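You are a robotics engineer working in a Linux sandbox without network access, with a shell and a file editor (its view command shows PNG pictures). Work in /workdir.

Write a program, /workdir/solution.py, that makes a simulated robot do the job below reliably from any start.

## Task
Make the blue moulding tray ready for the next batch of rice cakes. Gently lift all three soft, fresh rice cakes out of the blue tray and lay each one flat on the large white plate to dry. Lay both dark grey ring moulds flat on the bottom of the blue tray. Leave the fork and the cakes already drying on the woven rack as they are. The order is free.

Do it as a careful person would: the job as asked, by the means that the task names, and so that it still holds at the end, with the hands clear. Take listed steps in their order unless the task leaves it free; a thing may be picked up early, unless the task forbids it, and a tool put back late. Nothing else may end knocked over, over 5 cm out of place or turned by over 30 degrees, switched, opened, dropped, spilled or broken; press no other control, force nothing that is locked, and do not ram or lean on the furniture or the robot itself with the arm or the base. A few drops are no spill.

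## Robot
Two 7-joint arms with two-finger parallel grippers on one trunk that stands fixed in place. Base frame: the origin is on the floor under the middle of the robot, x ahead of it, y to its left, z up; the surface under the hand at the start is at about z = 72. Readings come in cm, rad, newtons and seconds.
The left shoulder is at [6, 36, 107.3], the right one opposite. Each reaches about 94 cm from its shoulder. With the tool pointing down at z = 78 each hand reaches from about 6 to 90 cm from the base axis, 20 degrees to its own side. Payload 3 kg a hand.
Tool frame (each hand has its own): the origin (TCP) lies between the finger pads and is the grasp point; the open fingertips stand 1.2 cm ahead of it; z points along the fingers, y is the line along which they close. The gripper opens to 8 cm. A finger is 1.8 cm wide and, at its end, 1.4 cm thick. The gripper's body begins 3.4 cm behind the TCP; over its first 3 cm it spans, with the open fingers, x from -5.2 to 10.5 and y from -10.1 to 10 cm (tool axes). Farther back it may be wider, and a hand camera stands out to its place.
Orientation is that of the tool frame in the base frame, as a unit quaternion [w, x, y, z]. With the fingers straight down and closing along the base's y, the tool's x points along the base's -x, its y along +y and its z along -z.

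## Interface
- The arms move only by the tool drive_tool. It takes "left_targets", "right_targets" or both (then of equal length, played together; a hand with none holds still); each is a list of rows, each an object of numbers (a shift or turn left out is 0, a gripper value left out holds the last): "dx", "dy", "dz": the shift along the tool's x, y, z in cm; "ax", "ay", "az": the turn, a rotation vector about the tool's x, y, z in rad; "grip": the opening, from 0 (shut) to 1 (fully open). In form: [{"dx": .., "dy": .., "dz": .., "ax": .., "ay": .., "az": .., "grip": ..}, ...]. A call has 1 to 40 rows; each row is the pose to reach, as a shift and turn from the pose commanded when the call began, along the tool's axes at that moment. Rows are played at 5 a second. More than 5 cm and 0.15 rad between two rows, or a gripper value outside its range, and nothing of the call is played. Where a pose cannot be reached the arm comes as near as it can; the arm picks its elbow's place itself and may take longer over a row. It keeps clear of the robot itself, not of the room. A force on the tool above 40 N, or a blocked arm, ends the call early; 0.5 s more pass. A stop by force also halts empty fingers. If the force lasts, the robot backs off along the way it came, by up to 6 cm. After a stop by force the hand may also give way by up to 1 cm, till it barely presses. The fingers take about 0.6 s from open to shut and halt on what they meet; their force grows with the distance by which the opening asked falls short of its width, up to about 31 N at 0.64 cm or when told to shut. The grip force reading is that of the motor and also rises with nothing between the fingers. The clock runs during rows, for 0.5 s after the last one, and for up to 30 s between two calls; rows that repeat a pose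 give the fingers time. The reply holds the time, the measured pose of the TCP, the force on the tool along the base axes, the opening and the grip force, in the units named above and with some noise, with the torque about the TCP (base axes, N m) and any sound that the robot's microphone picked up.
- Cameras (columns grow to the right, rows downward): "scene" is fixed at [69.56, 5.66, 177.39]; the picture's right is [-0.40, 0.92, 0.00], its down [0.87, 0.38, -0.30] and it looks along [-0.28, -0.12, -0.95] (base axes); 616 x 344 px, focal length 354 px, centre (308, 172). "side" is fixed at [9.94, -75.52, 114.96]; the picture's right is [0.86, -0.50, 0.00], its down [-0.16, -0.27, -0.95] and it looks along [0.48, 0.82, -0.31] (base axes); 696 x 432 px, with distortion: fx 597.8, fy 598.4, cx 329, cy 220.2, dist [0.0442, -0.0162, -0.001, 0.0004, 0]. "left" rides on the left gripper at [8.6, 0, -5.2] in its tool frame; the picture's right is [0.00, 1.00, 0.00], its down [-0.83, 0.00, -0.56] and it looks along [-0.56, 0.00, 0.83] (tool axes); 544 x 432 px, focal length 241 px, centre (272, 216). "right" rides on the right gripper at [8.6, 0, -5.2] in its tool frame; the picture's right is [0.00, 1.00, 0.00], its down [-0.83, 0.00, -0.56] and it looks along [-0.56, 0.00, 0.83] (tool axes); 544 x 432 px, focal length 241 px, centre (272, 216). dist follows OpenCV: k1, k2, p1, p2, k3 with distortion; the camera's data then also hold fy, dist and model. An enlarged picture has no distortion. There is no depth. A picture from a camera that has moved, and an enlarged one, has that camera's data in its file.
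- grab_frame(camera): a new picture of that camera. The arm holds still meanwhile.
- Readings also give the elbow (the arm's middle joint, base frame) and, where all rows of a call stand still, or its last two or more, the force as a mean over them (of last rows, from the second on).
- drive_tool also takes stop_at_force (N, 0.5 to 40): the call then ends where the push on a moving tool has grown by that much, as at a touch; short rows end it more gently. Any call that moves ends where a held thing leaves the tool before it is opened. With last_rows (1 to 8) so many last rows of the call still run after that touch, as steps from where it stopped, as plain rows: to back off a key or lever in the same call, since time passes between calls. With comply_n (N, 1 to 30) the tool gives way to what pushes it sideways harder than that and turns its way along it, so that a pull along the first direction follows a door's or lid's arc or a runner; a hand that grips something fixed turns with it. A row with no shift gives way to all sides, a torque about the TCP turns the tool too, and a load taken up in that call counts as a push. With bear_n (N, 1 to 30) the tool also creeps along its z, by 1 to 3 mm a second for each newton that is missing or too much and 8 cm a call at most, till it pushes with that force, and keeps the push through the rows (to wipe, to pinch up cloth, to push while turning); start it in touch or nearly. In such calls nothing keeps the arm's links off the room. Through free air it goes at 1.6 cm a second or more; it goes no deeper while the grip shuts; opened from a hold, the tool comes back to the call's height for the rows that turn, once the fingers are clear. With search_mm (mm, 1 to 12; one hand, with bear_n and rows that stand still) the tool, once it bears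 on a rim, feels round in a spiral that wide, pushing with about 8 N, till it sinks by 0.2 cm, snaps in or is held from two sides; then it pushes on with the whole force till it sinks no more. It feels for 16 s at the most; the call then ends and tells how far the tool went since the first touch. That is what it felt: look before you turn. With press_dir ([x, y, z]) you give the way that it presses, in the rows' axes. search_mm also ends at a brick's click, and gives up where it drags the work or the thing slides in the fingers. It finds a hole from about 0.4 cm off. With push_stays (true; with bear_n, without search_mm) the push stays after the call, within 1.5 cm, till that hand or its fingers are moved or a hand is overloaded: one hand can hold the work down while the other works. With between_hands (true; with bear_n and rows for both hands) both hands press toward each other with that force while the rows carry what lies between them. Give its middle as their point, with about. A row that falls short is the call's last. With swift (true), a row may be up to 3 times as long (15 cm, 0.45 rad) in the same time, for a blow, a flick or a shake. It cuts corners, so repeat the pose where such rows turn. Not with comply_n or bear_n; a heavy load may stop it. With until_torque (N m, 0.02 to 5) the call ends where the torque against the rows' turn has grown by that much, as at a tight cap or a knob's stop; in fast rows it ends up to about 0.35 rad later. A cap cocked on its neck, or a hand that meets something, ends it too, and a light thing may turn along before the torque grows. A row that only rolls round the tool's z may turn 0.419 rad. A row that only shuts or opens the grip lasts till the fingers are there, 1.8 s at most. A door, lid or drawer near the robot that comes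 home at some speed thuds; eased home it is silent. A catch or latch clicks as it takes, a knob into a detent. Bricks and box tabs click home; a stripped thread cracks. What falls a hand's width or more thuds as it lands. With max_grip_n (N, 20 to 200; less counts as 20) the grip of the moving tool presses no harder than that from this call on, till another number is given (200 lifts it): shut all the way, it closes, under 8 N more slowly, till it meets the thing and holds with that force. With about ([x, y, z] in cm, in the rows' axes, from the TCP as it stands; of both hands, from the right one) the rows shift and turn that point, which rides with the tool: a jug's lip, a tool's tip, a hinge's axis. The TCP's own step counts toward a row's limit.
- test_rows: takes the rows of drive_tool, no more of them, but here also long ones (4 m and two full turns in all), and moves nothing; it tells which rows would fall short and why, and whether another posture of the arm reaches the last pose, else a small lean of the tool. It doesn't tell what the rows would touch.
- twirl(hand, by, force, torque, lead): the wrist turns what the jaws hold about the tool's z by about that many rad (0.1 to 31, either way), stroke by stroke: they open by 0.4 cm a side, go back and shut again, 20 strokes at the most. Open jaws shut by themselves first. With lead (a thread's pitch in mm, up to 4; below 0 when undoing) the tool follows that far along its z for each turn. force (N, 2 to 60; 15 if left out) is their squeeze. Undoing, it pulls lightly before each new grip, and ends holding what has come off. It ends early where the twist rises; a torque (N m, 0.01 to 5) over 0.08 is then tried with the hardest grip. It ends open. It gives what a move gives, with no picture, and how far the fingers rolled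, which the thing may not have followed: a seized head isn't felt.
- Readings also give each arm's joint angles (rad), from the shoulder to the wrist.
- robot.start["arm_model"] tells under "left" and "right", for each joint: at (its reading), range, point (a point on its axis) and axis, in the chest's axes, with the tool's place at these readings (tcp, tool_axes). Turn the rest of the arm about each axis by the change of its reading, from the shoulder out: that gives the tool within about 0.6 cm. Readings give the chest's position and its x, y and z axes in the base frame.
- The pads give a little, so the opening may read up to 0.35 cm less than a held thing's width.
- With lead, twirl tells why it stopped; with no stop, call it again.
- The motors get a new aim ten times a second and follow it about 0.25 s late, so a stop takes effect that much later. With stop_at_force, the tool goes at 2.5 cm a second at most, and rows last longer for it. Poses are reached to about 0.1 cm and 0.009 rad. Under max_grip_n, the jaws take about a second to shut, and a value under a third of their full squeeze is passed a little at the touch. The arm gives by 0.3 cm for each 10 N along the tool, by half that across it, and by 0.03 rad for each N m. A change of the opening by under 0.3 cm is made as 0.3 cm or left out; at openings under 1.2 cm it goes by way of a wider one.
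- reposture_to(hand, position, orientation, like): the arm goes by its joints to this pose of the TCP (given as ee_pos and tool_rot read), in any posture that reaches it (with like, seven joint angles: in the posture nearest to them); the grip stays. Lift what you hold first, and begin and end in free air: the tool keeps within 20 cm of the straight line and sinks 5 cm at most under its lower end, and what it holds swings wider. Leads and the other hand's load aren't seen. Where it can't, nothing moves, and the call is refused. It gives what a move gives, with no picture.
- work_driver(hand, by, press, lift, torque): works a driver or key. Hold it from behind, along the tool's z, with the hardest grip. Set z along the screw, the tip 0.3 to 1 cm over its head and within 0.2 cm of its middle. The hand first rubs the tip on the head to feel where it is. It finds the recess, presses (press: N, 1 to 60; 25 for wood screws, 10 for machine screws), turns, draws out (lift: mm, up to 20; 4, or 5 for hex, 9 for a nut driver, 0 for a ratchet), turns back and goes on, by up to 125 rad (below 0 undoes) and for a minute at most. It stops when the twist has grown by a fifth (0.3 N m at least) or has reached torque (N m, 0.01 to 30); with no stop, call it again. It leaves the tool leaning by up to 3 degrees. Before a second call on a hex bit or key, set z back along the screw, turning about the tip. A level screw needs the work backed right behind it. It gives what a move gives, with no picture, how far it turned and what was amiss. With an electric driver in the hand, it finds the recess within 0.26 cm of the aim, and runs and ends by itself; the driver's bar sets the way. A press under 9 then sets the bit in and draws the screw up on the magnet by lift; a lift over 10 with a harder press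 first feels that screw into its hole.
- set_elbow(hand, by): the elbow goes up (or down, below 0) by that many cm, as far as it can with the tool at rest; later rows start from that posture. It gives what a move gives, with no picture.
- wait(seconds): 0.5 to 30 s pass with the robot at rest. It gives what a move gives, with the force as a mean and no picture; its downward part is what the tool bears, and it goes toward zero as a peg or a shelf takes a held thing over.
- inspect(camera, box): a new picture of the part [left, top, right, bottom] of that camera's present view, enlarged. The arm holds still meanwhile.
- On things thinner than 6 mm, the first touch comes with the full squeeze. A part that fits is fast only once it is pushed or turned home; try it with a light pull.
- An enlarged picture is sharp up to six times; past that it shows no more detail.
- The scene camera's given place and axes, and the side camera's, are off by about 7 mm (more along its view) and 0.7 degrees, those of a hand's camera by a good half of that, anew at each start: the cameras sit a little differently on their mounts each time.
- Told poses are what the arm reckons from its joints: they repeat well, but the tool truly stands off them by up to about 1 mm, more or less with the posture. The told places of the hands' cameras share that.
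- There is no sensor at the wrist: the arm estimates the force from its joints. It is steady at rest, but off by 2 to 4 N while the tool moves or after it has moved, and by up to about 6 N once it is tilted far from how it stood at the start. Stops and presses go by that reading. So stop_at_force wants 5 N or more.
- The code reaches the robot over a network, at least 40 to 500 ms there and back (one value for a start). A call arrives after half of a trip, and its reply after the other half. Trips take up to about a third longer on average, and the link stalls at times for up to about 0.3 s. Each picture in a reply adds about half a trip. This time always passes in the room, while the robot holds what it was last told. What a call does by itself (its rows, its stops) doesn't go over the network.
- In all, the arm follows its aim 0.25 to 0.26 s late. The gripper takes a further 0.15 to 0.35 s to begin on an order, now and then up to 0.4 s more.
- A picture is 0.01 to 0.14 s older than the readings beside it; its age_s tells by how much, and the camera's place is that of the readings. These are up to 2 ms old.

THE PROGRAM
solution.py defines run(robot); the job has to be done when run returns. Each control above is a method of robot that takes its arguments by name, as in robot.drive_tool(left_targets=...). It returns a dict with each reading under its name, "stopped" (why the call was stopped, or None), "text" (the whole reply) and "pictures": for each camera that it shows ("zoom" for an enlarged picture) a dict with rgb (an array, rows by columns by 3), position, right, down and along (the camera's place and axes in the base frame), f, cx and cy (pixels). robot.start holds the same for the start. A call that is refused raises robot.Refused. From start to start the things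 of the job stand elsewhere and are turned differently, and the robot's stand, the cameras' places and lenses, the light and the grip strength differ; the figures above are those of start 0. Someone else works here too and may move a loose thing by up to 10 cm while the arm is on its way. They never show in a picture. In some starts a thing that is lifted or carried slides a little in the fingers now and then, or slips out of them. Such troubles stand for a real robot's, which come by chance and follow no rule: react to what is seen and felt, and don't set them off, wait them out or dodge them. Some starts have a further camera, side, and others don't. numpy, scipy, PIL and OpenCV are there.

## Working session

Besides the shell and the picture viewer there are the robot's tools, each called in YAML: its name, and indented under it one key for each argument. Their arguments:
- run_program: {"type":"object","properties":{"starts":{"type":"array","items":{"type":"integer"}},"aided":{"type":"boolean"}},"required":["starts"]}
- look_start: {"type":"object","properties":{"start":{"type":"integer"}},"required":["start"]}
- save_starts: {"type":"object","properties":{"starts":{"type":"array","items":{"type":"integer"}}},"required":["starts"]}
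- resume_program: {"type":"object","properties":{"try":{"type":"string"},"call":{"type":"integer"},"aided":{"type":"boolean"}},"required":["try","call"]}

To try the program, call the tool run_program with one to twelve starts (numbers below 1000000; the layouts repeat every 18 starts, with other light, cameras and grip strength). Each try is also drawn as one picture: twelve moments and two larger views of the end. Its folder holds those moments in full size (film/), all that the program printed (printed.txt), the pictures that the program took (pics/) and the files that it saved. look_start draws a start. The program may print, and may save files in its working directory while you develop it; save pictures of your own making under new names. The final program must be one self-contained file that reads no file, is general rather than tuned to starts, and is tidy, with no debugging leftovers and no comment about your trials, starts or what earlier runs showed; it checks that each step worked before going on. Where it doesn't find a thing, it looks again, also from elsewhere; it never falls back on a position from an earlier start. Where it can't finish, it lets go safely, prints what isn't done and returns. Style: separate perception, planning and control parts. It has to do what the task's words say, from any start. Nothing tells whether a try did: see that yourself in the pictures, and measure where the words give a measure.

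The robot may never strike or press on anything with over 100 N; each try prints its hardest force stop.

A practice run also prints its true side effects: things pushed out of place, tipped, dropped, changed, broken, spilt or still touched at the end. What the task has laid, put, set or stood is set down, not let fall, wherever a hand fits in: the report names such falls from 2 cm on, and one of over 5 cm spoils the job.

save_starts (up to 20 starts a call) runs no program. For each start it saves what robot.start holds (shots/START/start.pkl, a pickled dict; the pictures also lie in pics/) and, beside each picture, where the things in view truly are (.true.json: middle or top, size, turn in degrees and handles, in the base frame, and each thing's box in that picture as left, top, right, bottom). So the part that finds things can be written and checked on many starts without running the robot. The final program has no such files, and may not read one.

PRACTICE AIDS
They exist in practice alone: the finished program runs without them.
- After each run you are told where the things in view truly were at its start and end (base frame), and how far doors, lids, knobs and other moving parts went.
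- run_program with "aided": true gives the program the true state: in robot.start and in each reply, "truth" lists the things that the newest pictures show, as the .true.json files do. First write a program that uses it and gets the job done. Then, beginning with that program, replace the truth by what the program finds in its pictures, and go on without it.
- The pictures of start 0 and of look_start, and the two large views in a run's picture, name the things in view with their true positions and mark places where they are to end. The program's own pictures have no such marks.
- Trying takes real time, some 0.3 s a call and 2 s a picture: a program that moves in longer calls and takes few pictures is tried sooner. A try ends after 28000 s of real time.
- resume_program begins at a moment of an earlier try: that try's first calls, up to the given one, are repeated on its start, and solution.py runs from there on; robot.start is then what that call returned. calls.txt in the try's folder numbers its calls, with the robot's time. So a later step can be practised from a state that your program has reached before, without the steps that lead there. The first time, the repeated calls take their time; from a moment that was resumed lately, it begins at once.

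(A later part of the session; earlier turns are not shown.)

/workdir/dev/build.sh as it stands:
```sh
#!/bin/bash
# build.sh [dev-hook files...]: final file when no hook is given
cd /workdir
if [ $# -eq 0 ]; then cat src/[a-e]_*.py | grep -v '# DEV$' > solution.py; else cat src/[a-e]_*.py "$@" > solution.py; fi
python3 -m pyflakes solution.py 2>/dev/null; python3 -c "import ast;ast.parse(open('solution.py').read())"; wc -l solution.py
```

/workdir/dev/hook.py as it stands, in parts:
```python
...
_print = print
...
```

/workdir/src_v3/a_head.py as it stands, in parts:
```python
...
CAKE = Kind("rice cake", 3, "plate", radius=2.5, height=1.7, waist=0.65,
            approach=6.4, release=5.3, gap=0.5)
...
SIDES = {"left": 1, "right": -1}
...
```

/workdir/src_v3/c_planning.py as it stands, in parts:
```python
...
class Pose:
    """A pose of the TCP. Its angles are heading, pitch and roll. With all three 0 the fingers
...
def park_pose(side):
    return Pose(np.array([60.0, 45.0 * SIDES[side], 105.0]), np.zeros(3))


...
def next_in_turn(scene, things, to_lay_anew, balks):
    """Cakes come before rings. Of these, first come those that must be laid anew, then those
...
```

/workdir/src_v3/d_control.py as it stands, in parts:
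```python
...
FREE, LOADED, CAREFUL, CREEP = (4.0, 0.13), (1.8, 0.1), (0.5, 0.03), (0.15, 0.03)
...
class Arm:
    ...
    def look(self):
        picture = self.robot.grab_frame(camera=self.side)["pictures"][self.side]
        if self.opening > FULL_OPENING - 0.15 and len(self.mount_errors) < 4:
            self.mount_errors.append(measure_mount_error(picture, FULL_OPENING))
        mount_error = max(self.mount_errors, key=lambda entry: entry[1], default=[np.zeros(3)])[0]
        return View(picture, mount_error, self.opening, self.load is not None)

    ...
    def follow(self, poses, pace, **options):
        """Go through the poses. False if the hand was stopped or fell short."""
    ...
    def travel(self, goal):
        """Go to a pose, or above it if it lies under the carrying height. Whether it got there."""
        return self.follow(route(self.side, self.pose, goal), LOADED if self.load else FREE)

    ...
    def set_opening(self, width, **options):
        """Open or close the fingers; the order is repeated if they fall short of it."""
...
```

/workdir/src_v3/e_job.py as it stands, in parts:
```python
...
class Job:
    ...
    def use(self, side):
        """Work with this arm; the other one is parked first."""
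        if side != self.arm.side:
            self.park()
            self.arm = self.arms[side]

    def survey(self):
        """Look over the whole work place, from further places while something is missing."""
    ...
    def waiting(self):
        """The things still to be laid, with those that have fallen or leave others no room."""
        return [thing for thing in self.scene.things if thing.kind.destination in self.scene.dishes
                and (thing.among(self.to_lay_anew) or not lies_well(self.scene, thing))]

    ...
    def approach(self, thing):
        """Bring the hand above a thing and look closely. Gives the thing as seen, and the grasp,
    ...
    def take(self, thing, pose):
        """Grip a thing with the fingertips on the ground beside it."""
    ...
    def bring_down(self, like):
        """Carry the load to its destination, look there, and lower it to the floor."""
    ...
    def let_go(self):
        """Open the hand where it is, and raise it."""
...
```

```bash
cd /workdir && cat src/e_job.py; cat dev/hook.py dev/fault.py
```

```text
# ----------------------------------------------------------------------------------- job

FIRST_LOOKS = [((55, -3), -0.1), ((35, -5), -0.35)]
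FURTHER_LOOKS = [((62, -14), -0.1), ((35, 7), -0.35), ((35, -17), -0.35), ((26, -5), -0.45),
                 ((60, 14), -0.2), ((48, -5), -0.45)]
LOOK_AHEAD = {"tray": 0.0, "plate": 15.0}
ATTEMPTS_PER_THING, ATTEMPTS_IN_ALL = 4, 24


class Job:
    def __init__(self, robot):
        self.arms = {side: Arm(robot, side) for side in SIDES}
        self.arm = self.arms["left"]
        self.scene = Scene()
        self.drying = None
        self.balks = []
        self.attempts = []
        self.before_loss = None
        self.to_lay_anew = []

    def park(self):
        self.arm.travel(park_pose(self.arm.side))
        self.arm.unwind()

    def use(self, side):
        """Work with this arm; the other one is parked first."""
        if side != self.arm.side:
            self.park()
            self.arm = self.arms[side]

    def survey(self):
        """Look over the whole work place, from further places while something is missing."""
        views = []
        looks = sorted(FIRST_LOOKS, key=lambda look: distance(look[0], self.arm.pose.position))
        for xy, pitch in looks + FURTHER_LOOKS:
            pose = camera_pose(xy, pitch)
            if not reachable(self.arm.side, pose.position, pose.angles):
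                self.use(nearer_side(xy))
            self.arm.travel(pose)
            views.append(self.arm.look())
            self.arm.unwind()
            if len(views) >= len(FIRST_LOOKS):
                self.scene = read_scene(views)
                if not missing(self.scene):
                    break
        if self.drying is None:
            self.drying = self.scene.drying
        elif missing(self.scene) == [CAKE.name]:
            add_stray_cakes(views, self.scene, self.drying)
        if self.before_loss is not None:
            self.to_lay_anew += [thing for thing in self.scene.things
                                 if not thing.among(self.before_loss)]
            self.before_loss = None

    def waiting(self):
        """The things still to be laid, with those that have fallen or leave others no room."""
        return [thing for thing in self.scene.things if thing.kind.destination in self.scene.dishes
                and (thing.among(self.to_lay_anew) or not lies_well(self.scene, thing))]

    def attempts_on(self, thing):
        return sum(other.kind is thing.kind and other.among([thing]) for other in self.attempts)

    def grasp_for(self, thing, heading):
        pose, _ = plan_grasp(self.scene, thing, self.arm.side, heading, self.balks)
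        if pose is None:
            raise StepFailed(f"there is no way to take the {thing.kind.name}")
        return pose

    def look_for(self, thing):
        """The thing as it is seen from where the hand is, or None."""
        seen = observe(self.arm.look(), self.scene, thing.support, [thing.kind])
        return next((other for other in seen if other.among([thing])), None)

    def approach(self, thing):
        """Bring the hand above a thing and look closely. Gives the thing as seen, and the grasp,
        which is turned as nearly as may be like the hand that will lay it down."""
        self.use(side_for(self.scene, thing))
        set_down = plan_set_down(self.scene.without(thing), thing.kind, self.arm.side,
                                 (0, 0, 0), self.balks)
        pose = self.grasp_for(thing, set_down.angles[0])
        for _ in range(3):
            self.go_above(pose)
            seen, hover = self.look_for(thing), pose
            if seen is None:
                self.balks.append(hover)
                raise StepFailed(f"the {thing.kind.name} is not where it was")
            thing, pose = seen, self.grasp_for(seen, hover.angles[0])
            if np.abs(pose.angles - hover.angles).sum() < 0.5:
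                break
        return thing, pose

    def go_above(self, pose):
        if not self.arm.travel(pose):
            self.balks.append(pose)
            raise StepFailed(f"the {self.arm.side} hand did not get to where it was sent")

    def lower(self, pose, beyond, tolerance):
        """Lower the hand to a pose. False if it met something on its way down."""
        self.go_above(pose)
        if not self.arm.descend(pose, beyond, tolerance):
            self.balks.append(pose)
            self.arm.rise(2.5)
            return False
        return True

    def lift_cake(self, cake):
        """Close on a cake and raise it a little. Whether it comes along."""
        arm = self.arm
        hold = CAKE_HOLDS[np.clip(self.attempts_on(cake), 1, len(CAKE_HOLDS)) - 1]
        arm.set_opening(hold + 0.45)
        arm.set_opening(hold)
        arm.rise(1.2)
        before = arm.look()
        arm.rise(0.7)
        after = arm.look()
        return shows_rice(after) and cake_slide(before, after) < 0.35

    def lift_ring(self):
        """Close on a ring and raise it a little. Whether it is held across; if not, whatever
        the fingers have is lowered again."""
        arm = self.arm
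        arm.rise(RING.gap)
        arm.set_opening(0, max_grip_n=GRIP_FORCE)
        start = arm.pose
        arm.rise(1.5)
        if arm.opening > 2 * RING.radius - 0.8:
            return True
        arm.follow([start], CREEP, stop_at_force=TOUCH_FORCE)
        return False

    def take(self, thing, pose):
        """Grip a thing with the fingertips on the ground beside it."""
        self.arm.set_opening(thing.kind.approach)
        if not self.lower(pose, beyond=0.7, tolerance=0.6):
            raise StepFailed("the hand met something on its way down")
        self.scene.things.remove(thing)
        self.arm.load = thing.kind
        if not (self.lift_cake(thing) if thing.kind is CAKE else self.lift_ring()):
            self.balks.append(pose)
            raise StepFailed(f"the {thing.kind.name} did not come up with the hand")
        self.to_lay_anew = [other for other in self.to_lay_anew if not other.among([thing])]

    def carry_to(self, pose):
        """Carry the load to a pose and look from there; None if the hand did not get there."""
        arm, kind = self.arm, self.arm.load
        arrived = arm.travel(pose)
        view = arm.look()
        if not (shows_rice(view) if kind is CAKE else arm.opening > RING.radius):
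            arm.load = None
            raise StepFailed(f"the {kind.name} slipped out of the hand")
        return view if arrived else None

    def find_again(self, name):
        """Look for a dish, and what lies in it, with the load in the hand. Whether it has moved."""
        known, count = self.scene.dishes[name], len(self.scene.on(name))
        looks = sorted(FIRST_LOOKS + FURTHER_LOOKS,
                       key=lambda look: distance(look[0], known.xy - [LOOK_AHEAD[name], 0]))
        for pose in [self.arm.pose.raised(12)] + [camera_pose(*look) for look in looks]:
            view = reachable(self.arm.side, pose.position, pose.angles) and self.carry_to(pose)
            dish = view and FIND_DISH[name](view)
            if dish:
                self.scene.dishes[name] = dish
                self.scene.clear(name)
                if len(observe(view, self.scene, name, (CAKE, RING))) >= count:
                    return distance(dish.xy, known.xy) > 1
        raise StepFailed(f"the {name} is not to be found")

    def bring_down(self, like):
        """Carry the load to its destination, look there, and lower it to the floor."""
        kind, name, sure = self.arm.load, self.arm.load.destination, False
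        for _ in range(6):
            hover = plan_set_down(self.scene, kind, self.arm.side, like, self.balks)
            view = self.carry_to(hover)
            if view is None:
                self.balks.append(hover)
            elif sure or DISH_STAYS[name](view, self.scene.dishes[name]):
                observe(view, self.scene, name, [kind])
                like = (hover.angles[0], *like[1:])
                pose = plan_set_down(self.scene, kind, self.arm.side, like, self.balks)
                if self.lower(pose, *((0, 0.15) if kind is CAKE else (0.9, 1.2))):
                    return
                sure = False
            else:
                sure = not self.find_again(name)
        raise StepFailed(f"the {kind.name} could not be brought to the {name}")

    def let_go(self):
        """Open the hand where it is, and raise it."""
        arm = self.arm
        if arm.load:
            arm.set_opening(arm.load.release)
            arm.load = None
        arm.follow([arm.pose.raised(2.5)], CAREFUL)
        arm.follow([arm.pose.aloft()], LOADED)
        arm.set_opening(FULL_OPENING)

    def transfer(self, thing):
        """Move a thing to its destination. If that fails, it is put back."""
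        thing, pose = self.approach(thing)
        if thing not in self.waiting():
            return
        kind, arm = thing.kind, self.arm
        try:
            self.take(thing, pose)
            self.before_loss = list(self.scene.things)
            try:
                self.bring_down(pose.angles)
            except StepFailed:
                if arm.load:
                    arm.travel(pose)
                    arm.descend(pose, 0.7, 0.6)
                raise
        finally:
            self.let_go()
        if not self.look_for(replace(thing, support=kind.destination, xy=arm.pose.position[:2])):
            raise StepFailed(f"the {kind.name} is not where it was laid")
        self.before_loss = None

    def work(self):
        self.use("right")
        while True:
            self.survey()
            waiting = [thing for thing in self.waiting()
                       if self.attempts_on(thing) < ATTEMPTS_PER_THING]
            if not waiting or len(self.attempts) == ATTEMPTS_IN_ALL:
                return
            thing = next_in_turn(self.scene, waiting, self.to_lay_anew, self.balks)
            self.attempts.append(thing)
            try:
                self.transfer(thing)
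            except StepFailed as failure:
                print(f"Looking again: {failure}.")
                if isinstance(failure, NoRoom):
                    self.to_lay_anew += self.scene.on(thing.kind.destination)

    def shortcomings(self):
        return ([f"{name} not found" for name in missing(self.scene)]
                + [f"a {thing.kind.name} does not lie well in the {thing.kind.destination}"
                   for thing in self.scene.things if not lies_well(self.scene, thing)])


def run(robot):
    job = Job(robot)
    for step in (job.work, job.park):
        try:
            step()
        except robot.Refused as refusal:
            print(f"Stopped: {refusal}.")
    shortcomings = job.shortcomings()
    print("Not done: " + "; ".join(shortcomings) + "." if shortcomings else
          "Done: the cakes lie on the plate and the rings in the tray.")


# ---- dev hook
import pickle, traceback, time as _time
np.set_printoptions(precision=2, suppress=True, linewidth=200)
_log = []
def LOG(*a):
    _log.append(' '.join(str(x) for x in a))
    with open('log.txt', 'a') as f: f.write(_log[-1] + '\n')
class _Spy:
    def __init__(s, r): s.r = r; s.n = 0; s.start = r.start; s.Refused = r.Refused
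    def grab_frame(s, camera):
        s.n += 1; rep = s.r.grab_frame(camera=camera)
        t = [(x['name'][:5], x.get('centre', x.get('top'))) for x in rep.get('truth', []) if 'drying' not in x['name']]
        LOG(s.n, 'LOOK', camera, t)
        return rep
    def reposture_to(s, **k):
        s.n += 1; h = k['hand']
        try: rep = s.r.reposture_to(**k)
        except s.Refused as e:
            LOG(s.n, 'PRINT reposture refused', e); raise
        LOG('PRINT', s.n, 'reposture', rep['clock'], rep[h + '_ee_pos'], 'J', np.array(rep[h + '_joint angles']), rep['stopped']); return rep
    def drive_tool(s, **k):
        s.n += 1; rep = s.r.drive_tool(**k); h = 'left' if 'left_targets' in k else 'right'
        q = Rotation.from_quat(np.roll(rep[h + '_tool_rot'], -1)).as_matrix()
        a = Rotation.from_matrix(q * [-1, 1, -1]).as_euler('ZYX') * [1, -1, 1]
        LOG(s.n, 't', rep['clock'], h[0], len(k[h + '_targets']), {x: y for x, y in k.items() if 'targets' not in x} or '', rep[h + '_ee_pos'], a, 'F', rep[h + '_contact_force'], 'w', rep[h + '_width'], rep[h + '_finger_force'], 'J', np.array(rep[h + '_joint angles']), (rep['stopped'] or '')[:110], [l for l in rep['text'].split('\n') if 'sound' in l.lower() or 'short' in l.lower()] or '')
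        return rep
def _wrap(name, fmt):
    f = globals()[name]
    def g(*a, **k):
        t = _time.process_time(); r = f(*a, **k); LOG('  ', name, fmt(r, *a), 'cpu %.1f' % (_time.process_time() - t)); return r
    globals()[name] = g
_th = lambda ts: [(t.kind.name[:4], t.support, str(t.xy), round(float(t.match), 2)) for t in ts]
_wrap('read_scene', lambda r, *a: (r.dishes, _th(r.things)))
_wrap('plan_grasp', lambda r, *a: r)
_wrap('plan_set_down', lambda r, *a: r)
_wrap('plate_stays', lambda r, v, p: (r, p, track_plate(v, p)))
DISH_STAYS['plate'] = plate_stays
_wrap('measure_mount_error', lambda r, *a: r)
_obs = observe
def observe(view, scene, support, kinds):
    r = _obs(view, scene, support, kinds)
    if view.position[2] < 100: LOG('   observe', support, _th(r), len(scene.clutter))
    return r
_run = run
_print = print
def print(*a): LOG('PRINT', *a); _print(*a)
def run(robot):
    try: _run(_Spy(robot))
    except Exception:
        LOG(traceback.format_exc()); raise

# ---- dev fault injection: lets the load go somewhere on the way
FAULT_KINDS = (CAKE, RING)
_rng = None; _faults = {CAKE: 0, RING: 0}
_travel = Arm.travel
def _faulty_travel(arm, goal):
    global _rng
    if _rng is None:
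        s = arm.robot.start; _rng = np.random.default_rng(int(abs(s['right_ee_pos'][0] * 100 + s['left_ee_pos'][1] * 1000)))
    kind = arm.load
    if kind in FAULT_KINDS and _faults[kind] < 2 and distance(goal.position, arm.pose.position) > 8 and _rng.random() < 0.7:
        _faults[kind] += 1
        a, b, u = arm.pose.aloft(), goal.aloft(), _rng.uniform(0, 1)
        _travel(arm, Pose(a.position + u * (b.position - a.position), a.angles + u * (b.angles - a.angles)))
        LOG('PRINT FAULT', kind.name, round(u, 2), arm.pose.position)
        w = arm.opening
        arm._drive([{'grip': 0.85}]); arm._drive([{'grip': w / 8 if kind is CAKE else 0}])
    return _travel(arm, goal)
Arm.travel = _faulty_travel
```

```bash
cd /workdir && ls runs | tail -50; ls runs/024_start91 | head; cat runs/024_start91/printed.txt; cat runs/024_start91/calls.txt | head -60; cat dev/pics.py
```

```text
016_start57
016_start58
016_start60
017_start49
018_start58
019_start49
019_start58
019_start61
020_start61
020_start62
020_start63
020_start64
021_start62
022_start65
022_start66
022_start67
022_start68
022_start69
022_start70
022_start71
022_start77
023_start78
023_start79
023_start80
023_start81
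023_start82
023_start83
023_start84
023_start85
023_start86
024_start87
024_start88
024_start89
024_start90
024_start91
024_start92
024_start93
024_start94
024_start95
025_start91
026_start81
026_start91
026_start94
027_start81
027_start91
028_start81
028_start91
029_start81
029_start96
029_start97
calls.txt
film
film.png
pics
printed.txt
solution.py
Looking again: the rice cake did not come up with the hand.
Looking again: the rice cake slipped out of the hand.
Looking again: the rice cake did not come up with the hand.
Done: the cakes lie on the plate and the rings in the tray.
1 2.6 s drive_tool
2 5.5 s drive_tool
3 5.7 s grab_frame
4 8.5 s drive_tool
5 8.7 s grab_frame
6 13.8 s drive_tool
7 13.9 s grab_frame
8 15.6 s drive_tool
9 17.1 s drive_tool
10 21.0 s drive_tool
11 24.1 s drive_tool
12 25.4 s drive_tool
13 27.1 s drive_tool
14 29.0 s drive_tool
15 29.2 s grab_frame
16 31.0 s drive_tool
17 31.2 s grab_frame
18 38.5 s drive_tool
19 38.7 s grab_frame
20 41.0 s drive_tool
21 44.7 s drive_tool
22 47.0 s drive_tool
23 48.2 s drive_tool
24 50.7 s drive_tool
25 52.6 s drive_tool
26 53.9 s drive_tool
27 54.1 s grab_frame
28 57.3 s drive_tool
29 57.5 s grab_frame
30 60.1 s drive_tool
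31 60.3 s grab_frame
32 65.5 s drive_tool
33 65.7 s grab_frame
34 67.2 s drive_tool
35 68.7 s drive_tool
36 72.6 s drive_tool
37 75.7 s drive_tool
38 77.0 s drive_tool
39 78.7 s drive_tool
40 80.6 s drive_tool
41 80.8 s grab_frame
42 82.6 s drive_tool
43 82.8 s grab_frame
44 84.2 s drive_tool
45 86.6 s drive_tool
46 88.3 s drive_tool
47 89.6 s drive_tool
48 93.1 s drive_tool
49 93.3 s grab_frame
50 95.9 s drive_tool
51 96.0 s grab_frame
52 101.2 s drive_tool
53 101.4 s grab_frame
54 102.9 s drive_tool
55 105.0 s drive_tool
56 108.7 s drive_tool
57 112.0 s drive_tool
58 113.1 s drive_tool
59 115.0 s drive_tool
60 116.9 s drive_tool
"""python3 dev/pics.py COLS SCALE RUN:START:n,n ... (picture numbers; a-b ranges)"""
import sys,glob,cv2,numpy as np,os
cols,scale=int(sys.argv[1]),float(sys.argv[2]); ims=[]
for a in sys.argv[3:]:
    r,s,ns=a.split(':'); d=f'/workdir/runs/{r}_start{s}/pics/'
    files=sorted(f for f in glob.glob(d+'*.png') if ('left' in f or 'right' in f) and not os.path.basename(f).startswith('000'))
    for n in ns.split(','):
        lo,hi=(map(int,n.split('-')) if '-' in n else (int(n),int(n)))
        for f in files:
            k=int(os.path.basename(f).split('_')[0])
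            if lo<=k<=hi:
                im=cv2.imread(f); cv2.putText(im,f'{s}:{k}',(5,30),0,1.0,(0,255,255),2); ims.append(im)
while len(ims)%cols: ims.append(ims[0]*0)
cv2.imwrite('/tmp/o.png',cv2.resize(np.vstack([np.hstack(ims[i:i+cols]) for i in range(0,len(ims),cols)]),None,fx=scale,fy=scale,interpolation=cv2.INTER_AREA))
```

```bash
cd /workdir && python3 dev/pics.py 4 0.7 024:91:50-145 && ls runs/024_start91/pics | tr '\n' ' '
```

```text
000_left.json 000_left.png 000_right.json 000_right.png 000_scene.json 000_scene.png 000_side.json 000_side.png 004_right.json 004_right.png 006_right.json 006_right.png 009_right.json 009_right.png 019_right.json 019_right.png 021_right.json 021_right.png 024_right.json 024_right.png 034_right.json 034_right.png 037_right.json 037_right.png 039_right.json 039_right.png 042_right.json 042_right.png 052_right.json 052_right.png 054_right.json 054_right.png 062_right.json 062_right.png 065_right.json 065_right.png 068_right.json 068_right.png 078_right.json 078_right.png 080_right.json 080_right.png 083_right.json 083_right.png 089_right.json 089_right.png 091_right.json 091_right.png 094_right.json 094_right.png 103_right.json 103_right.png 105_right.json 105_right.png 112_right.json 112_right.png 115_right.json 115_right.png 117_right.json 117_right.png 127_right.json 127_right.png 129_right.json 129_right.png 132_right.json 132_right.png 141_right.json 141_right.png 143_right.json 143_right.png 145_right.json 145_right.png 148_right.json 148_right.png 157_right.json 157_right.png 159_right.json 159_right.png 161_right.json 161_right.png 171_right.json 171_right.png 173_right.json 173_right.png 175_right.json 175_right.png 177_right.json 177_right.png 188_right.json 188_right.png 197_right.json 197_right.png 199_right.json 199_right.png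 201_right.json 201_right.png 204_left.json 204_left.png 215_left.json 215_left.png 223_left.json 223_left.png 226_left.json 226_left.png 228_left.json 228_left.png 
```

View /tmp/o.png

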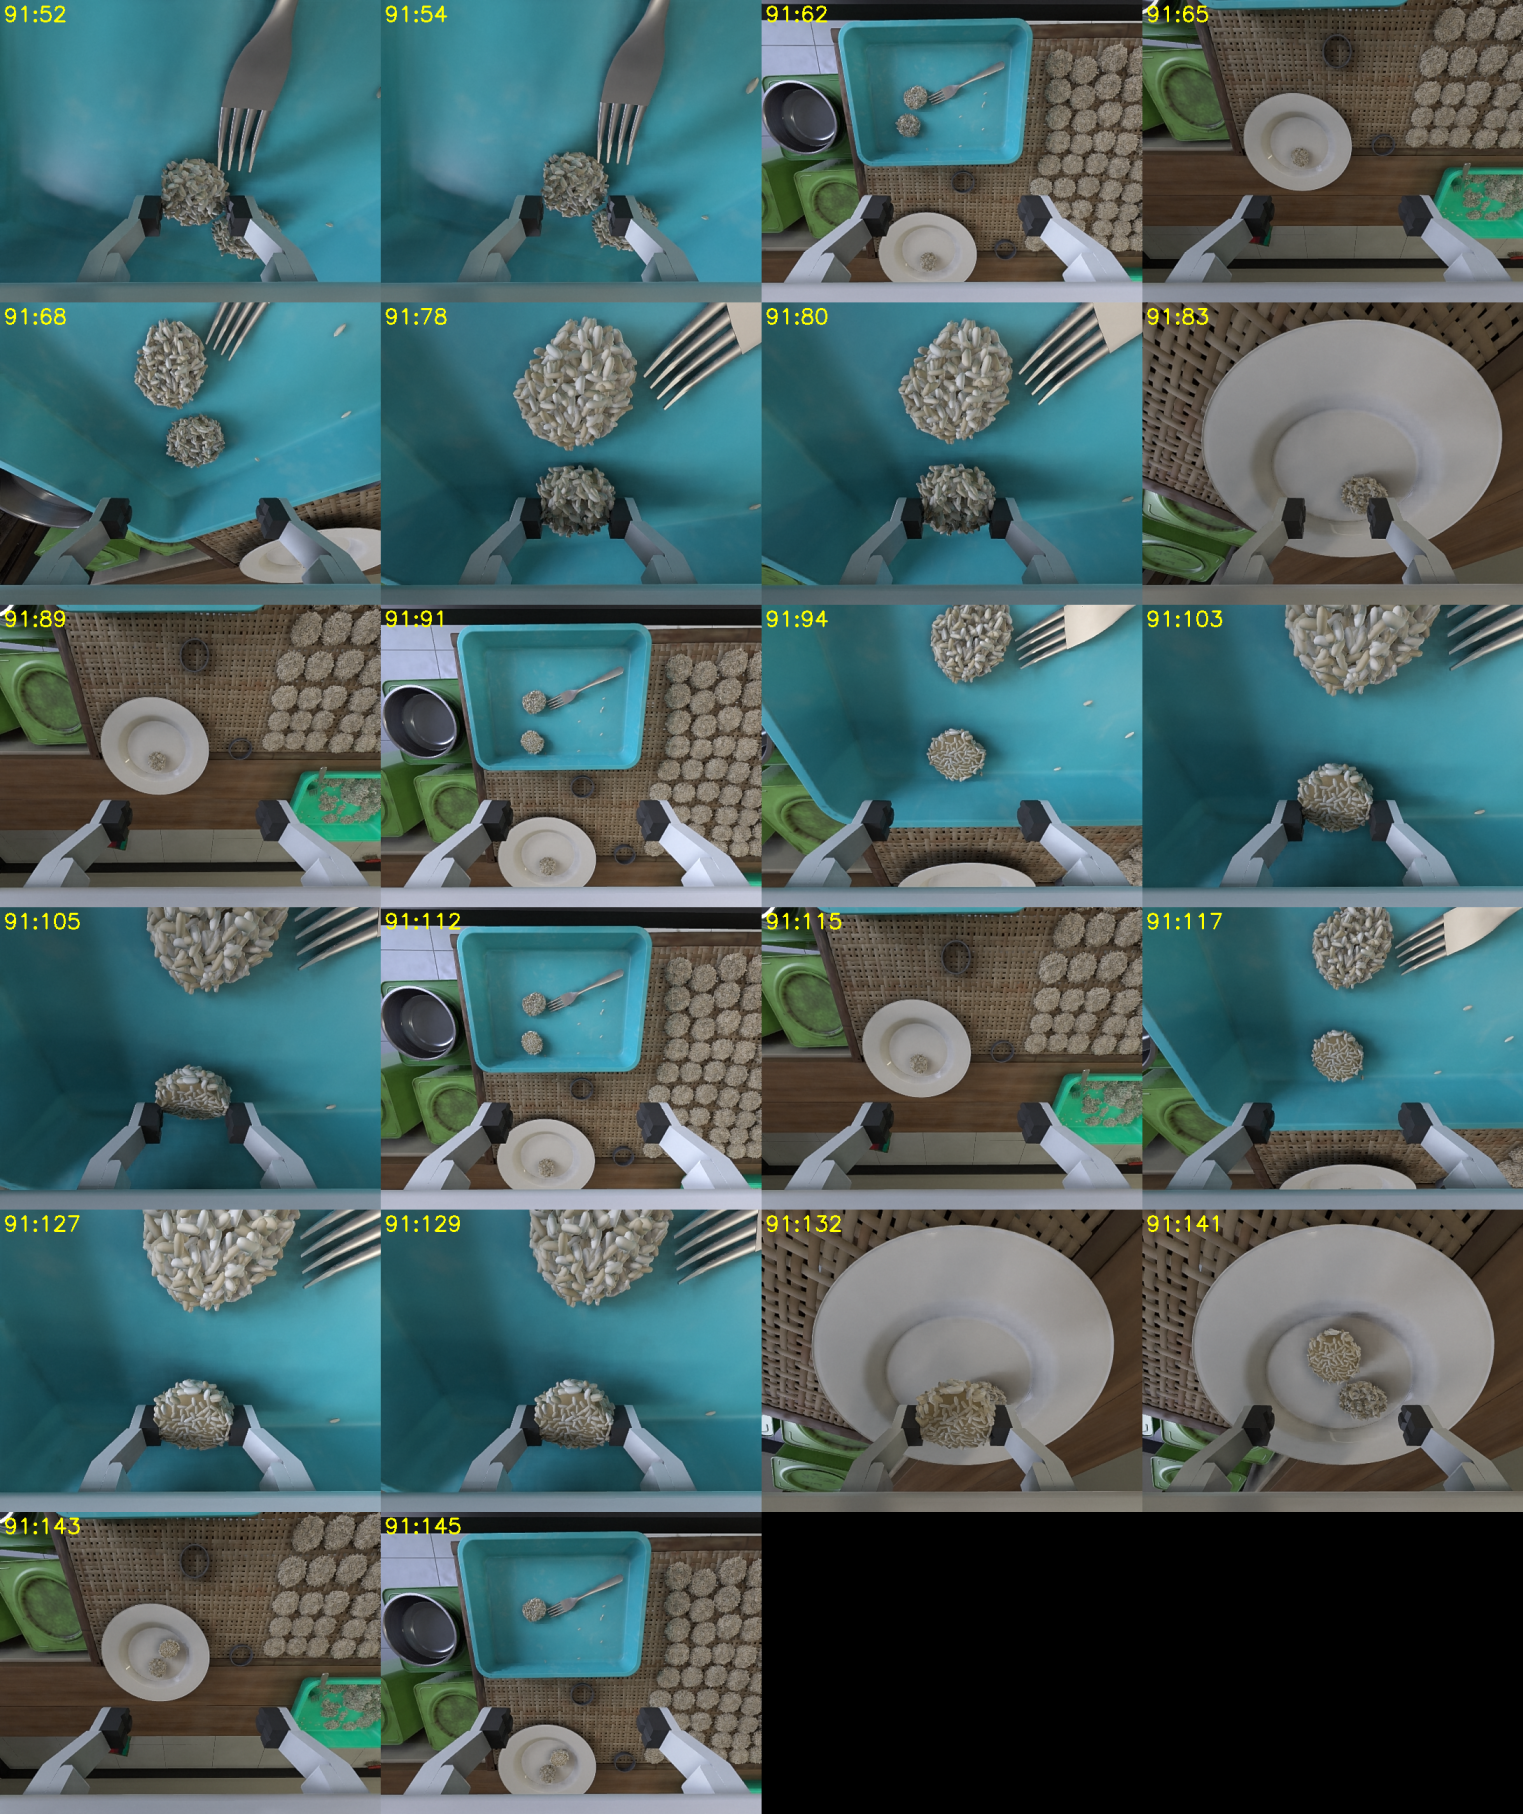

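```bash
cd /workdir && cat dev/exp_trace2.py | head -40; cat dev/sum.py; cat dev/tr.py; cat dev/ev_close.py; cat dev/lib.py
```

```text
def _run(robot):
    r = robot.r
    seed = int(abs(robot.start['right_ee_pos'][0] * 100 + robot.start['left_ee_pos'][1] * 1000))
    job = Job(robot); job.use('right'); arm = job.arm
    sign = [1]
    def d(rows, **k):
        sign[0] *= -1
        arm.readings = r.drive_tool(right_targets=rows, left_targets=[{'dz': sign[0] * (i + 1) / len(rows)} for i in range(len(rows))], **k); return arm.readings
    def pic(): return r.grab_frame(camera='right')['pictures']['right']['rgb'].astype(np.float32).mean(2)
    def cake_z():
        rep = r.grab_frame(camera='right')
        return min((t for t in rep['truth'] if t['name'] == 'fresh rice cake'), key=lambda t: distance(t['centre'], arm.pose.position))['centre'][2] - arm.pose.position[2]
    for k in range(3):
        job.survey()
        things = [t for t in job.waiting() if t.kind is CAKE and t.support == 'tray']
        thing, pose = job.approach(next_in_turn(job.scene, things, [], []))
        job.go_above(pose)
        arm.set_opening(4.0); w_ref = r.wait(seconds=0.5)['right_width']; ref = pic()
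        arm.set_opening(5.0); w_ref2 = r.wait(seconds=0.5)['right_width']; ref2 = pic()
        tpl = ref[335:365, 170:215]
        def shift(im):
            m = cv2.matchTemplate(im[335:365, 100:240], tpl, cv2.TM_CCOEFF_NORMED)[0]; i = int(np.clip(m.argmax(), 1, len(m) - 2))
            return i + 0.5 * (m[i - 1] - m[i + 1]) / (m[i - 1] - 2 * m[i] + m[i + 1]) - 70
        g = (w_ref2 - w_ref) / shift(ref2)
        arm.set_opening(CAKE.approach); job.lower(pose, 0.7, 0.6); z0 = cake_z()
        mode = ('one', 'two', 'ramp')[(k + seed) % 3]
        if mode == 'two': arm.set_opening(4.5)
        t0, w0 = arm.readings['clock'], arm.opening
        rep = d([{'grip': w / 8} for w in (np.linspace(6.4, 4.0, 9)[1:] if mode == 'ramp' else [4.0])])
        out = ['%.1f:%.2f' % (rep['clock'] - t0, rep['right_width'])]
        for i in range(20):
            out.append('%.2f' % (w_ref + g * shift(pic())))
        rep = r.wait(seconds=0.5)
        arm.load = CAKE; job.scene.things.remove(thing)
        arm.rise(1.9); s1 = cake_z() - z0; w1 = arm.opening
        arm.follow([arm.pose.aloft()], LOADED); s2 = cake_z() - z0
        _print(mode, w0, *out, '| t %.1f' % (rep['clock'] - t0 - 0.5), w1, 'sag %.2f %.2f' % (s1, s2), pose.angles)
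        try: job.bring_down(pose.angles)
        except StepFailed as e: _print(e)
import sys,glob,re
for d in sorted(glob.glob(f'runs/{sys.argv[1]}_start*'), key=lambda s:int(s.split('start')[1])):
    L=open(d+'/log.txt').read().split('\n'); print('==',d,'layout',int(d.split('start')[1])%18)
    out=[]; 
    for i,l in enumerate(L):
        if l.startswith('PRINT') or 'Error' in l: out.append('\n   '+l[:160]+'\n  ')
        elif l.startswith('NCC'): out.append(l)
        elif l.startswith('grain'): out.append('g'+l[6:])
        elif l.startswith('tray_stays'): out.append('T'+l[10:])
        elif 'plate_stays' in l: out.append('P'+('1' if 'True' in l[:30] else '0'))
        elif '40 N' in l: out.append('SPIKE@'+l.split()[0])
        elif 'stopped' in l and 'changed by as much' not in l: out.append('STOP@'+l.split()[0]+l[l.index('stopped'):][:90])
        elif "'stop_at_force': 5" in l:
            m=re.search(r"\} \[(.*?)\] \[(.*?)\]",l); p=m.group(1).split(','); a=[float(x) for x in m.group(2).split()]
            out.append('| z%s%s'%(p[2].strip(), ' a%s'%a[1:] if max(map(abs,a[1:]))>0.02 else '')+('t' if 'stopped' in l else ''))
    print('  ',' '.join(out))
"""trace: python3 dev/tr.py RUN START [from to]"""
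import sys,re,ast,glob
d=glob.glob(f'runs/{sys.argv[1]}_start{sys.argv[2]}')[0]
lo,hi=(int(sys.argv[3]),int(sys.argv[4])) if len(sys.argv)>3 else (0,9999)
n=0; last={}
for l in open(d+'/log.txt').read().split('\n'):
    m=re.match(r'(\d+) ',l)
    if m: n=int(m.group(1))
    show=lo<=n<=hi
    if ' LOOK ' in l:
        t=ast.literal_eval(l[l.index('['):]); cur=[(a,tuple(b)) for a,b in t if a[:4] in('fres','ring','dinn','fork') or (a=='blue ' and b[2]<73)]
        new=[(a[:2],b) for a,b in cur if not any(a==x and max(abs(p-q) for p,q in zip(b,y))<0.35 for x,y in last)]
        last=list(last)+cur if not isinstance(last,dict) else cur
        last=last[-40:]
        if show and new: print(n,'LOOK',*['%s%s'%(a,list(b)) for a,b in new])
    elif not show: continue
    elif l.startswith('PRINT'): print(n,l)
    elif 'read_scene' in l: print(n,'scene',' '.join('%s/%s%s%s'%(a[:3],b[:2],re.sub(r'\s+',' ',c),e) for a,b,c,e in re.findall(r"\('(\w+)', '(\w+)', '(.*?)', ([\d.]+)\)",l) if not (a=='ring' and b=='rack' and '-r' not in sys.argv)))
    elif 'observe' in l: print(n,re.sub(r"['\s]+",' ',l))
    elif l.startswith(('grain','NCC','tray_stays')): print(n,l)
    elif 'plate_stays' in l: print(n,l[:24])
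    elif "'stop_at_force': 5" in l or 'stopped' in l: print(re.sub(r" t .*?\} "," down ",l)[:95], 'STOP' if 'stopped' in l else '')
"""close looks at the plate after a release: error against truth by match"""
exec(open('/workdir/dev/rp.py').read())
rows=[]
for d in sorted(glob.glob('/workdir/runs/01[012]_*')+glob.glob('/workdir/runs/02[26]_*')):
    try: L=looks(d)
    except Exception as e: print(d,e); continue
    for o in L:
        pl=[c for n,c in o['truth'] if n=='dinne']
        if not pl or o['w']<7.8: continue
        cakes=[np.array(c[:2]) for n,c in o['truth'] if n=='fresh' and distance(c,pl[0])<9]
        if len(cakes)<2: continue
        v=view(o)
        if o['z']>100: 
            if distance(v.position,pl[0])>40: continue
            kind='far'
        elif distance(v.position,pl[0])<16: kind='near'
        else: continue
        s=Scene({'plate':Plate(np.array(pl[0][:2]))})
        ts=find_things(v,s,CAKE,'plate')
        R=(CAMERA_AXES.T@v.axes).T; tcp=v.picture['position']-R@CAMERA_PLACE
        for c in (cakes if kind=='far' else [min(cakes,key=lambda c:distance(c,tcp))]):
            t=min(ts,key=lambda t:distance(t.xy,c),default=None)
            e=distance(t.xy,c) if t else 9
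            rows.append((kind,len(cakes),e if e<2 else np.nan,t.match if e<2 else np.nan,d[-11:],o['n']))
for kind in ('far','near'):
  for n in (2,3):
    r=[x for x in rows if x[:2]==(kind,n)]; e=np.array([x[2] for x in r]); m=np.array([x[3] for x in r])
    print(kind,n,len(r),'missed',np.isnan(e).sum(),'err p50/90/max',np.nanpercentile(e,[50,90,100]),'match p0/10/50',np.nanpercentile(m,[0,10,50]))
print([(x[4],x[5],round(float(x[2]),2),round(float(x[3]),2)) for x in rows if x[0]=='near' and not x[2]<0.45])
import numpy as np, pickle, json, time
from scipy.spatial.transform import Rotation as Rot
def q2R(q): return Rot.from_quat([q[1],q[2],q[3],q[0]]).as_matrix()
def R2q(R):
    x,y,z,w=Rot.from_matrix(R).as_quat(); return [w,x,y,z]
DOWN=np.diag([-1.,1.,-1.])
def down(yaw=0.,tilt=0.):
    return Rot.from_euler('z',yaw).as_matrix()@Rot.from_euler('y',-tilt).as_matrix()@DOWN
class Arm:
    def __init__(s,robot,hand,st):
        s.r=robot; s.h=hand; s.last=st
    @property
    def p(s): return np.array(s.last[s.h+'_ee_pos'],float)
    @property
    def R(s): return q2R(s.last[s.h+'_tool_rot'])
    def rows(s,p,R,step=4.5,grip=None):
        d=s.R.T@(np.array(p)-s.p); rv=Rot.from_matrix(s.R.T@R).as_rotvec()
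        n=max(1,int(np.ceil(np.linalg.norm(d)/step)),int(np.ceil(np.linalg.norm(rv)/.13)))
        out=[]
        for i in range(1,n+1):
            t=i/n; r=dict(zip(('dx','dy','dz','ax','ay','az'),map(float,[*(d*t),*(rv*t)])))
            if grip is not None: r['grip']=grip
            out.append(r)
        return out
    def go(s,p,R=None,step=4.5,grip=None,**kw):
        R=s.R if R is None else R
        rows=s.rows(p,R,step,grip)
        while len(rows)>40:
            s.last=s.r.drive_tool(**{s.h+'_targets':rows[:40]},**kw); rows=s.rows(p,R,step,grip)
        s.last=s.r.drive_tool(**{s.h+'_targets':rows},**kw)
        if s.last['stopped']: print('stopped',s.last['stopped'])
        return s.last
    def grip(s,w,n=1,**kw):
        s.last=s.r.drive_tool(**{s.h+'_targets':[{'grip':w/8.}]*n},**kw); return s.last
    def rep(s,tag=''):
        l=s.last; h=s.h
        print(tag,'t',l['clock'],'p',l[h+'_ee_pos'],'F',l[h+'_contact_force'],'w',l[h+'_width'],'ff',l[h+'_finger_force'],l['stopped'])
def keep(name,rep):
    pickle.dump(rep,open(name+'.pkl','wb'))
```

```bash
cd /workdir && cat > dev/exp_flip.py <<'EOF'

def meeting_pose(side, back=0.0):
    sign = SIDES[side]
    return Pose(np.array([52.0, sign * (0.5 + back), 98.0]), np.array([0, -np.pi / 4 if side == 'right' else np.pi / 4, -sign * np.pi / 2]))

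def _run(robot):
    job = Job(robot); job.use('right'); arm = job.arm
    job.survey()
    things = [t for t in job.waiting() if t.kind is CAKE and t.support == 'tray']
    thing, pose = job.approach(next_in_turn(job.scene, things, [], []))
    job.attempts.append(thing)
    job.take(thing, pose)
    giver = job.arm; taker = job.arms['left' if giver.side == 'right' else 'right']
    g = meeting_pose(giver.side, 0); t = meeting_pose(taker.side, 0)
    _print(giver.travel(Pose(meeting_pose(giver.side, 8).position, np.zeros(3))))
    _print(giver.follow([g], LOADED), giver.pose, giver.readings[giver.side + '_joint angles'], giver.readings[giver.side + '_elbow'])
    giver.look()
    taker.readings = giver.readings
    _print(taker.follow([meeting_pose(taker.side, 14)], FREE), taker.pose, taker.readings[taker.side + '_joint angles'], taker.readings[taker.side + '_elbow'])
    taker.look()
    _print(taker.follow([t], CAREFUL), taker.pose, taker.readings['text'][:300])
    taker.look(); giver.look()
    taker.set_opening(4.5); taker.set_opening(4.05); taker.load = CAKE
    taker.look()
    giver.set_opening(6.4); giver.load = None
    _print(giver.follow([meeting_pose(giver.side, 14)], CAREFUL))
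    taker.look(); giver.look()
    giver.follow([park_pose(giver.side)], FREE)
    job.arm = taker
    _print(taker.follow([Pose(t.position, np.zeros(3))], LOADED))
    taker.look()
    try: job.bring_down((0, 0, 0))
    except StepFailed as e: _print(e)
    job.let_go(); taker.look()
EOF
dev/build.sh dev/hook.py dev/exp_flip.py
```

```text
1344 solution.py
```

run_program:
  starts: [91]

```text
start 91: the program ran to its end; ended at 107 s after 46 calls; force stops 0; side effects: fresh cake tipped; picture: runs/030_start91/film.png
truly, at the start (base frame, cm): fresh rice cake middle [33.3, -13.2, 73.0]; dinner plate middle [75.1, -11.8, 73.5], turned 4.0 degrees; fresh rice cake middle [39.4, -15.2, 73.0]; fresh rice cake middle [38.7, -4.9, 73.0]; ring mould middle [53.8, -2.3, 72.6], turned 61.0 degrees; blue tray top [33.8, -8.0, 72.3], turned -89.0 degrees; ring mould middle [74.9, 10.2, 72.8], turned -97.0 degrees; drying rice cake middle [62.0, 18.6, 72.7], turned 154.0 degrees; drying rice cake middle [67.4, 18.7, 72.8], turned -113.0 degrees; drying rice cake middle [62.1, 24.2, 72.7], turned -110.0 degrees; drying rice cake middle [67.3, 23.9, 72.8], turned -97.0 degrees; drying rice cake middle [55.7, 18.1, 72.7], turned 67.0 degrees; drying rice cake middle [55.6, 24.0, 72.7], turned -154.0 degrees; drying rice cake middle [72.7, 18.7, 72.8], turned 64.0 degrees; drying rice cake middle [62.0, 29.6, 72.7], turned -11.0 degrees; drying rice cake middle [67.3, 29.2, 72.8], turned 6.0 degrees
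truly, at the end (base frame, cm): fresh rice cake middle [33.3, -13.2, 73.0]; dinner plate middle [75.1, -11.8, 73.5], turned 4.0 degrees; fresh rice cake middle [39.4, -15.2, 73.0]; fresh rice cake middle [75.1, -15.5, 73.7]; ring mould middle [53.8, -2.3, 72.6], turned 61.0 degrees; blue tray top [33.8, -8.0, 72.3], turned -89.0 degrees; ring mould middle [74.9, 10.2, 72.8], turned -97.0 degrees; stained tin lid middle [64.8, -39.8, 65.7], turned -88.0 degrees; drying rice cake middle [72.7, 18.7, 72.8], turned 64.0 degrees; drying rice cake middle [67.4, 18.7, 72.8], turned -113.0 degrees; drying rice cake middle [62.0, 18.6, 72.7], turned 154.0 degrees; drying rice cake middle [55.7, 18.1, 72.7], turned 67.0 degrees; drying rice cake middle [72.5, 24.1, 72.7], turned 10.0 degrees; drying rice cake middle [67.3, 23.9, 72.8], turned -97.0 degrees; drying rice cake middle [62.1, 24.2, 72.7], turned -110.0 degrees; blue moulding tray middle [33.8, -8.0, 74.6], turned -89.0 degrees
True
True Pose(position=array([52.02, -0.52, 98.02]), angles=array([ 0.01, -0.78,  1.57])) [0.019, 0.342, 0.332, 2.285, 1.81, 1.318, -0.304] [23.88, -32.98, 134.52]
True Pose(position=array([51.98, 14.46, 97.91]), angles=array([ 0.  ,  0.79, -1.57])) [0.084, 0.267, -0.066, 2.381, 1.6, 1.574, -1.862] [22.29, 35.21, 135.59]
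True Pose(position=array([51.93,  0.53, 98.02]), angles=array([-0.  ,  0.78, -1.57])) clock: 55.1
left_ee_pos: [51.93, 0.53, 98.02]
left_tool_rot: [-0.269, -0.272, -0.653, 0.654]
left_contact_force: [-0.4, -1.5, 4.1]
left_torque: [0.24, 0.43, -0.04]
left_width: 8.01
left_finger_force: 0.1
left_joint angles: [0.246, 0.321, 0.098, 2.292, 1.848, 1.377, -1.857]
left_elbow: [23.0, 30.9, 1
True
True
```

```bash
cd /workdir && python3 dev/pics.py 4 0.7 030:91:20-145; grep -v '^ ' runs/030_start91/log.txt | tail -32 | cut -c1-200
```

```text
grain 1.7
NCC 0.93 [-2  0]
18 t 36.3 r 19  [51.96, -8.54, 98.0] [-0. -0.  0.] F [1.5, 1.2, 0.1] w 3.92 0.2 J [ 0.33  0.08  0.21  2.23 -0.02  0.84  0.56]  
19 t 42.4 r 27  [52.02, -0.52, 98.02] [ 0.01 -0.78  1.57] F [2.5, 1.9, 2.0] w 3.92 0.7 J [ 0.02  0.34  0.33  2.29  1.81  1.32 -0.3 ]  
20 LOOK right []
21 t 47.8 l 22  [51.98, 14.46, 97.91] [ 0.    0.79 -1.57] F [-0.7, -1.3, 4.8] w 8.01 0.1 J [ 0.08  0.27 -0.07  2.38  1.6   1.57 -1.86]  
22 LOOK left []
23 t 55.1 l 31  [51.93, 0.53, 98.02] [-0.    0.78 -1.57] F [-0.4, -1.5, 4.1] w 8.01 0.1 J [ 0.25  0.32  0.1   2.29  1.85  1.38 -1.86]  
24 LOOK left []
25 LOOK right []
26 t 57.2 l 1  [51.95, 0.54, 98.02] [-0.    0.78 -1.57] F [-0.1, -1.2, 4.1] w 4.51 0.5 J [ 0.25  0.32  0.1   2.29  1.85  1.38 -1.86]  
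27 t 58.3 l 1  [51.95, 0.55, 98.02] [-0.    0.79 -1.57] F [-0.2, -1.2, 3.8] w 3.85 0.5 J [ 0.25  0.32  0.1   2.29  1.85  1.38 -1.86]  
28 LOOK left []
29 t 59.8 r 1  [51.98, -0.53, 98.05] [ 0.01 -0.78  1.58] F [0.4, 0.9, 0.7] w 6.4 0.1 J [ 0.02  0.34  0.33  2.29  1.81  1.32 -0.3 ]  
30 t 66.7 r 31  [51.97, -14.43, 98.05] [ 0.01 -0.78  1.57] F [-2.1, 1.4, 2.2] w 6.4 0.0 J [-0.16  0.27  0.18  2.38  1.56  1.52 -0.29]  
31 LOOK left []
32 LOOK right []
33 t 72.5 r 22  [59.83, -45.02, 105.08] [-0.01 -0.   -0.01] F [0.6, 0.1, -0.6] w 6.4 0.0 J [-0.15  0.02 -0.01  2.1  -0.01  1.02 -0.15]  
34 t 78.8 l 27  [52.03, 0.45, 98.03] [ 0. -0.  0.] F [-0.9, -0.6, -1.3] w 4.03 0.0 J [ 0.64  0.2   0.02  2.05 -0.01  0.89  0.66]  
35 LOOK left []
36 t 85.9 l 27  [64.81, -8.07, 88.48] [-2.25 -0.27  0.  ] F [0.8, -0.5, -0.1] w 4.03 0.0 J [ 0.56  0.81  0.18  1.36 -0.47  1.04 -1.3 ]  
37 t 91.0 l 22  [75.19, -14.87, 80.8] [ 2.24 -0.5  -0.  ] F [-1.6, -0.8, 0.3] w 4.03 0.0 J [ 0.27  1.33  0.64  0.94 -0.7   0.56 -3.21]  
38 LOOK left []
grain 1.12
39 t 93.3 l 4  [75.11, -14.92, 80.81] [ 2.23 -0.5  -0.  ] F [-1.0, -0.7, 1.2] w 4.03 0.0 J [ 0.27  1.33  0.65  0.94 -0.7   0.56 -3.22]  
40 t 96.8 l 14 {'stop_at_force': 10} [75.02, -14.95, 75.57] [ 2.23 -0.5  -0.  ] F [-0.1, -1.0, 0.0] w 4.03 0.0 J [ 0.32  1.47  0.63  0.81 -0.69  0.54 -3.27]  
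41 t 99.3 l 9 {'stop_at_force': 5} [75.14, -14.86, 74.77] [ 2.24 -0.5   0.01] F [-0.3, -1.1, 0.7] w 4.06 0.3 J [ 0.33  1.5   0.64  0.76 -0.68  0.55 -3.28]  
42 t 100.6 l 1  [75.14, -14.87, 74.77] [ 2.24 -0.49  0.  ] F [-0.2, -1.1, 0.8] w 5.25 0.0 J [ 0.34  1.5   0.64  0.75 -0.67  0.56 -3.28]  
43 t 103.1 l 9  [75.14, -14.9, 77.26] [ 2.24 -0.49  0.  ] F [-1.0, -0.6, 1.0] w 5.25 0.1 J [ 0.3   1.43  0.64  0.84 -0.68  0.56 -3.25]  
44 t 104.8 l 5  [75.17, -14.85, 80.85] [ 2.24 -0.49  0.  ] F [-1.1, -1.2, 2.0] w 5.25 0.1 J [ 0.27  1.34  0.64  0.93 -0.68  0.58 -3.22]  
45 t 106.4 l 1  [75.15, -14.86, 80.84] [ 2.24 -0.5   0.01] F [-0.8, -0.9, 2.1] w 8.01 0.0 J [ 0.27  1.33  0.64  0.94 -0.69  0.56 -3.22]  
46 LOOK left []
```

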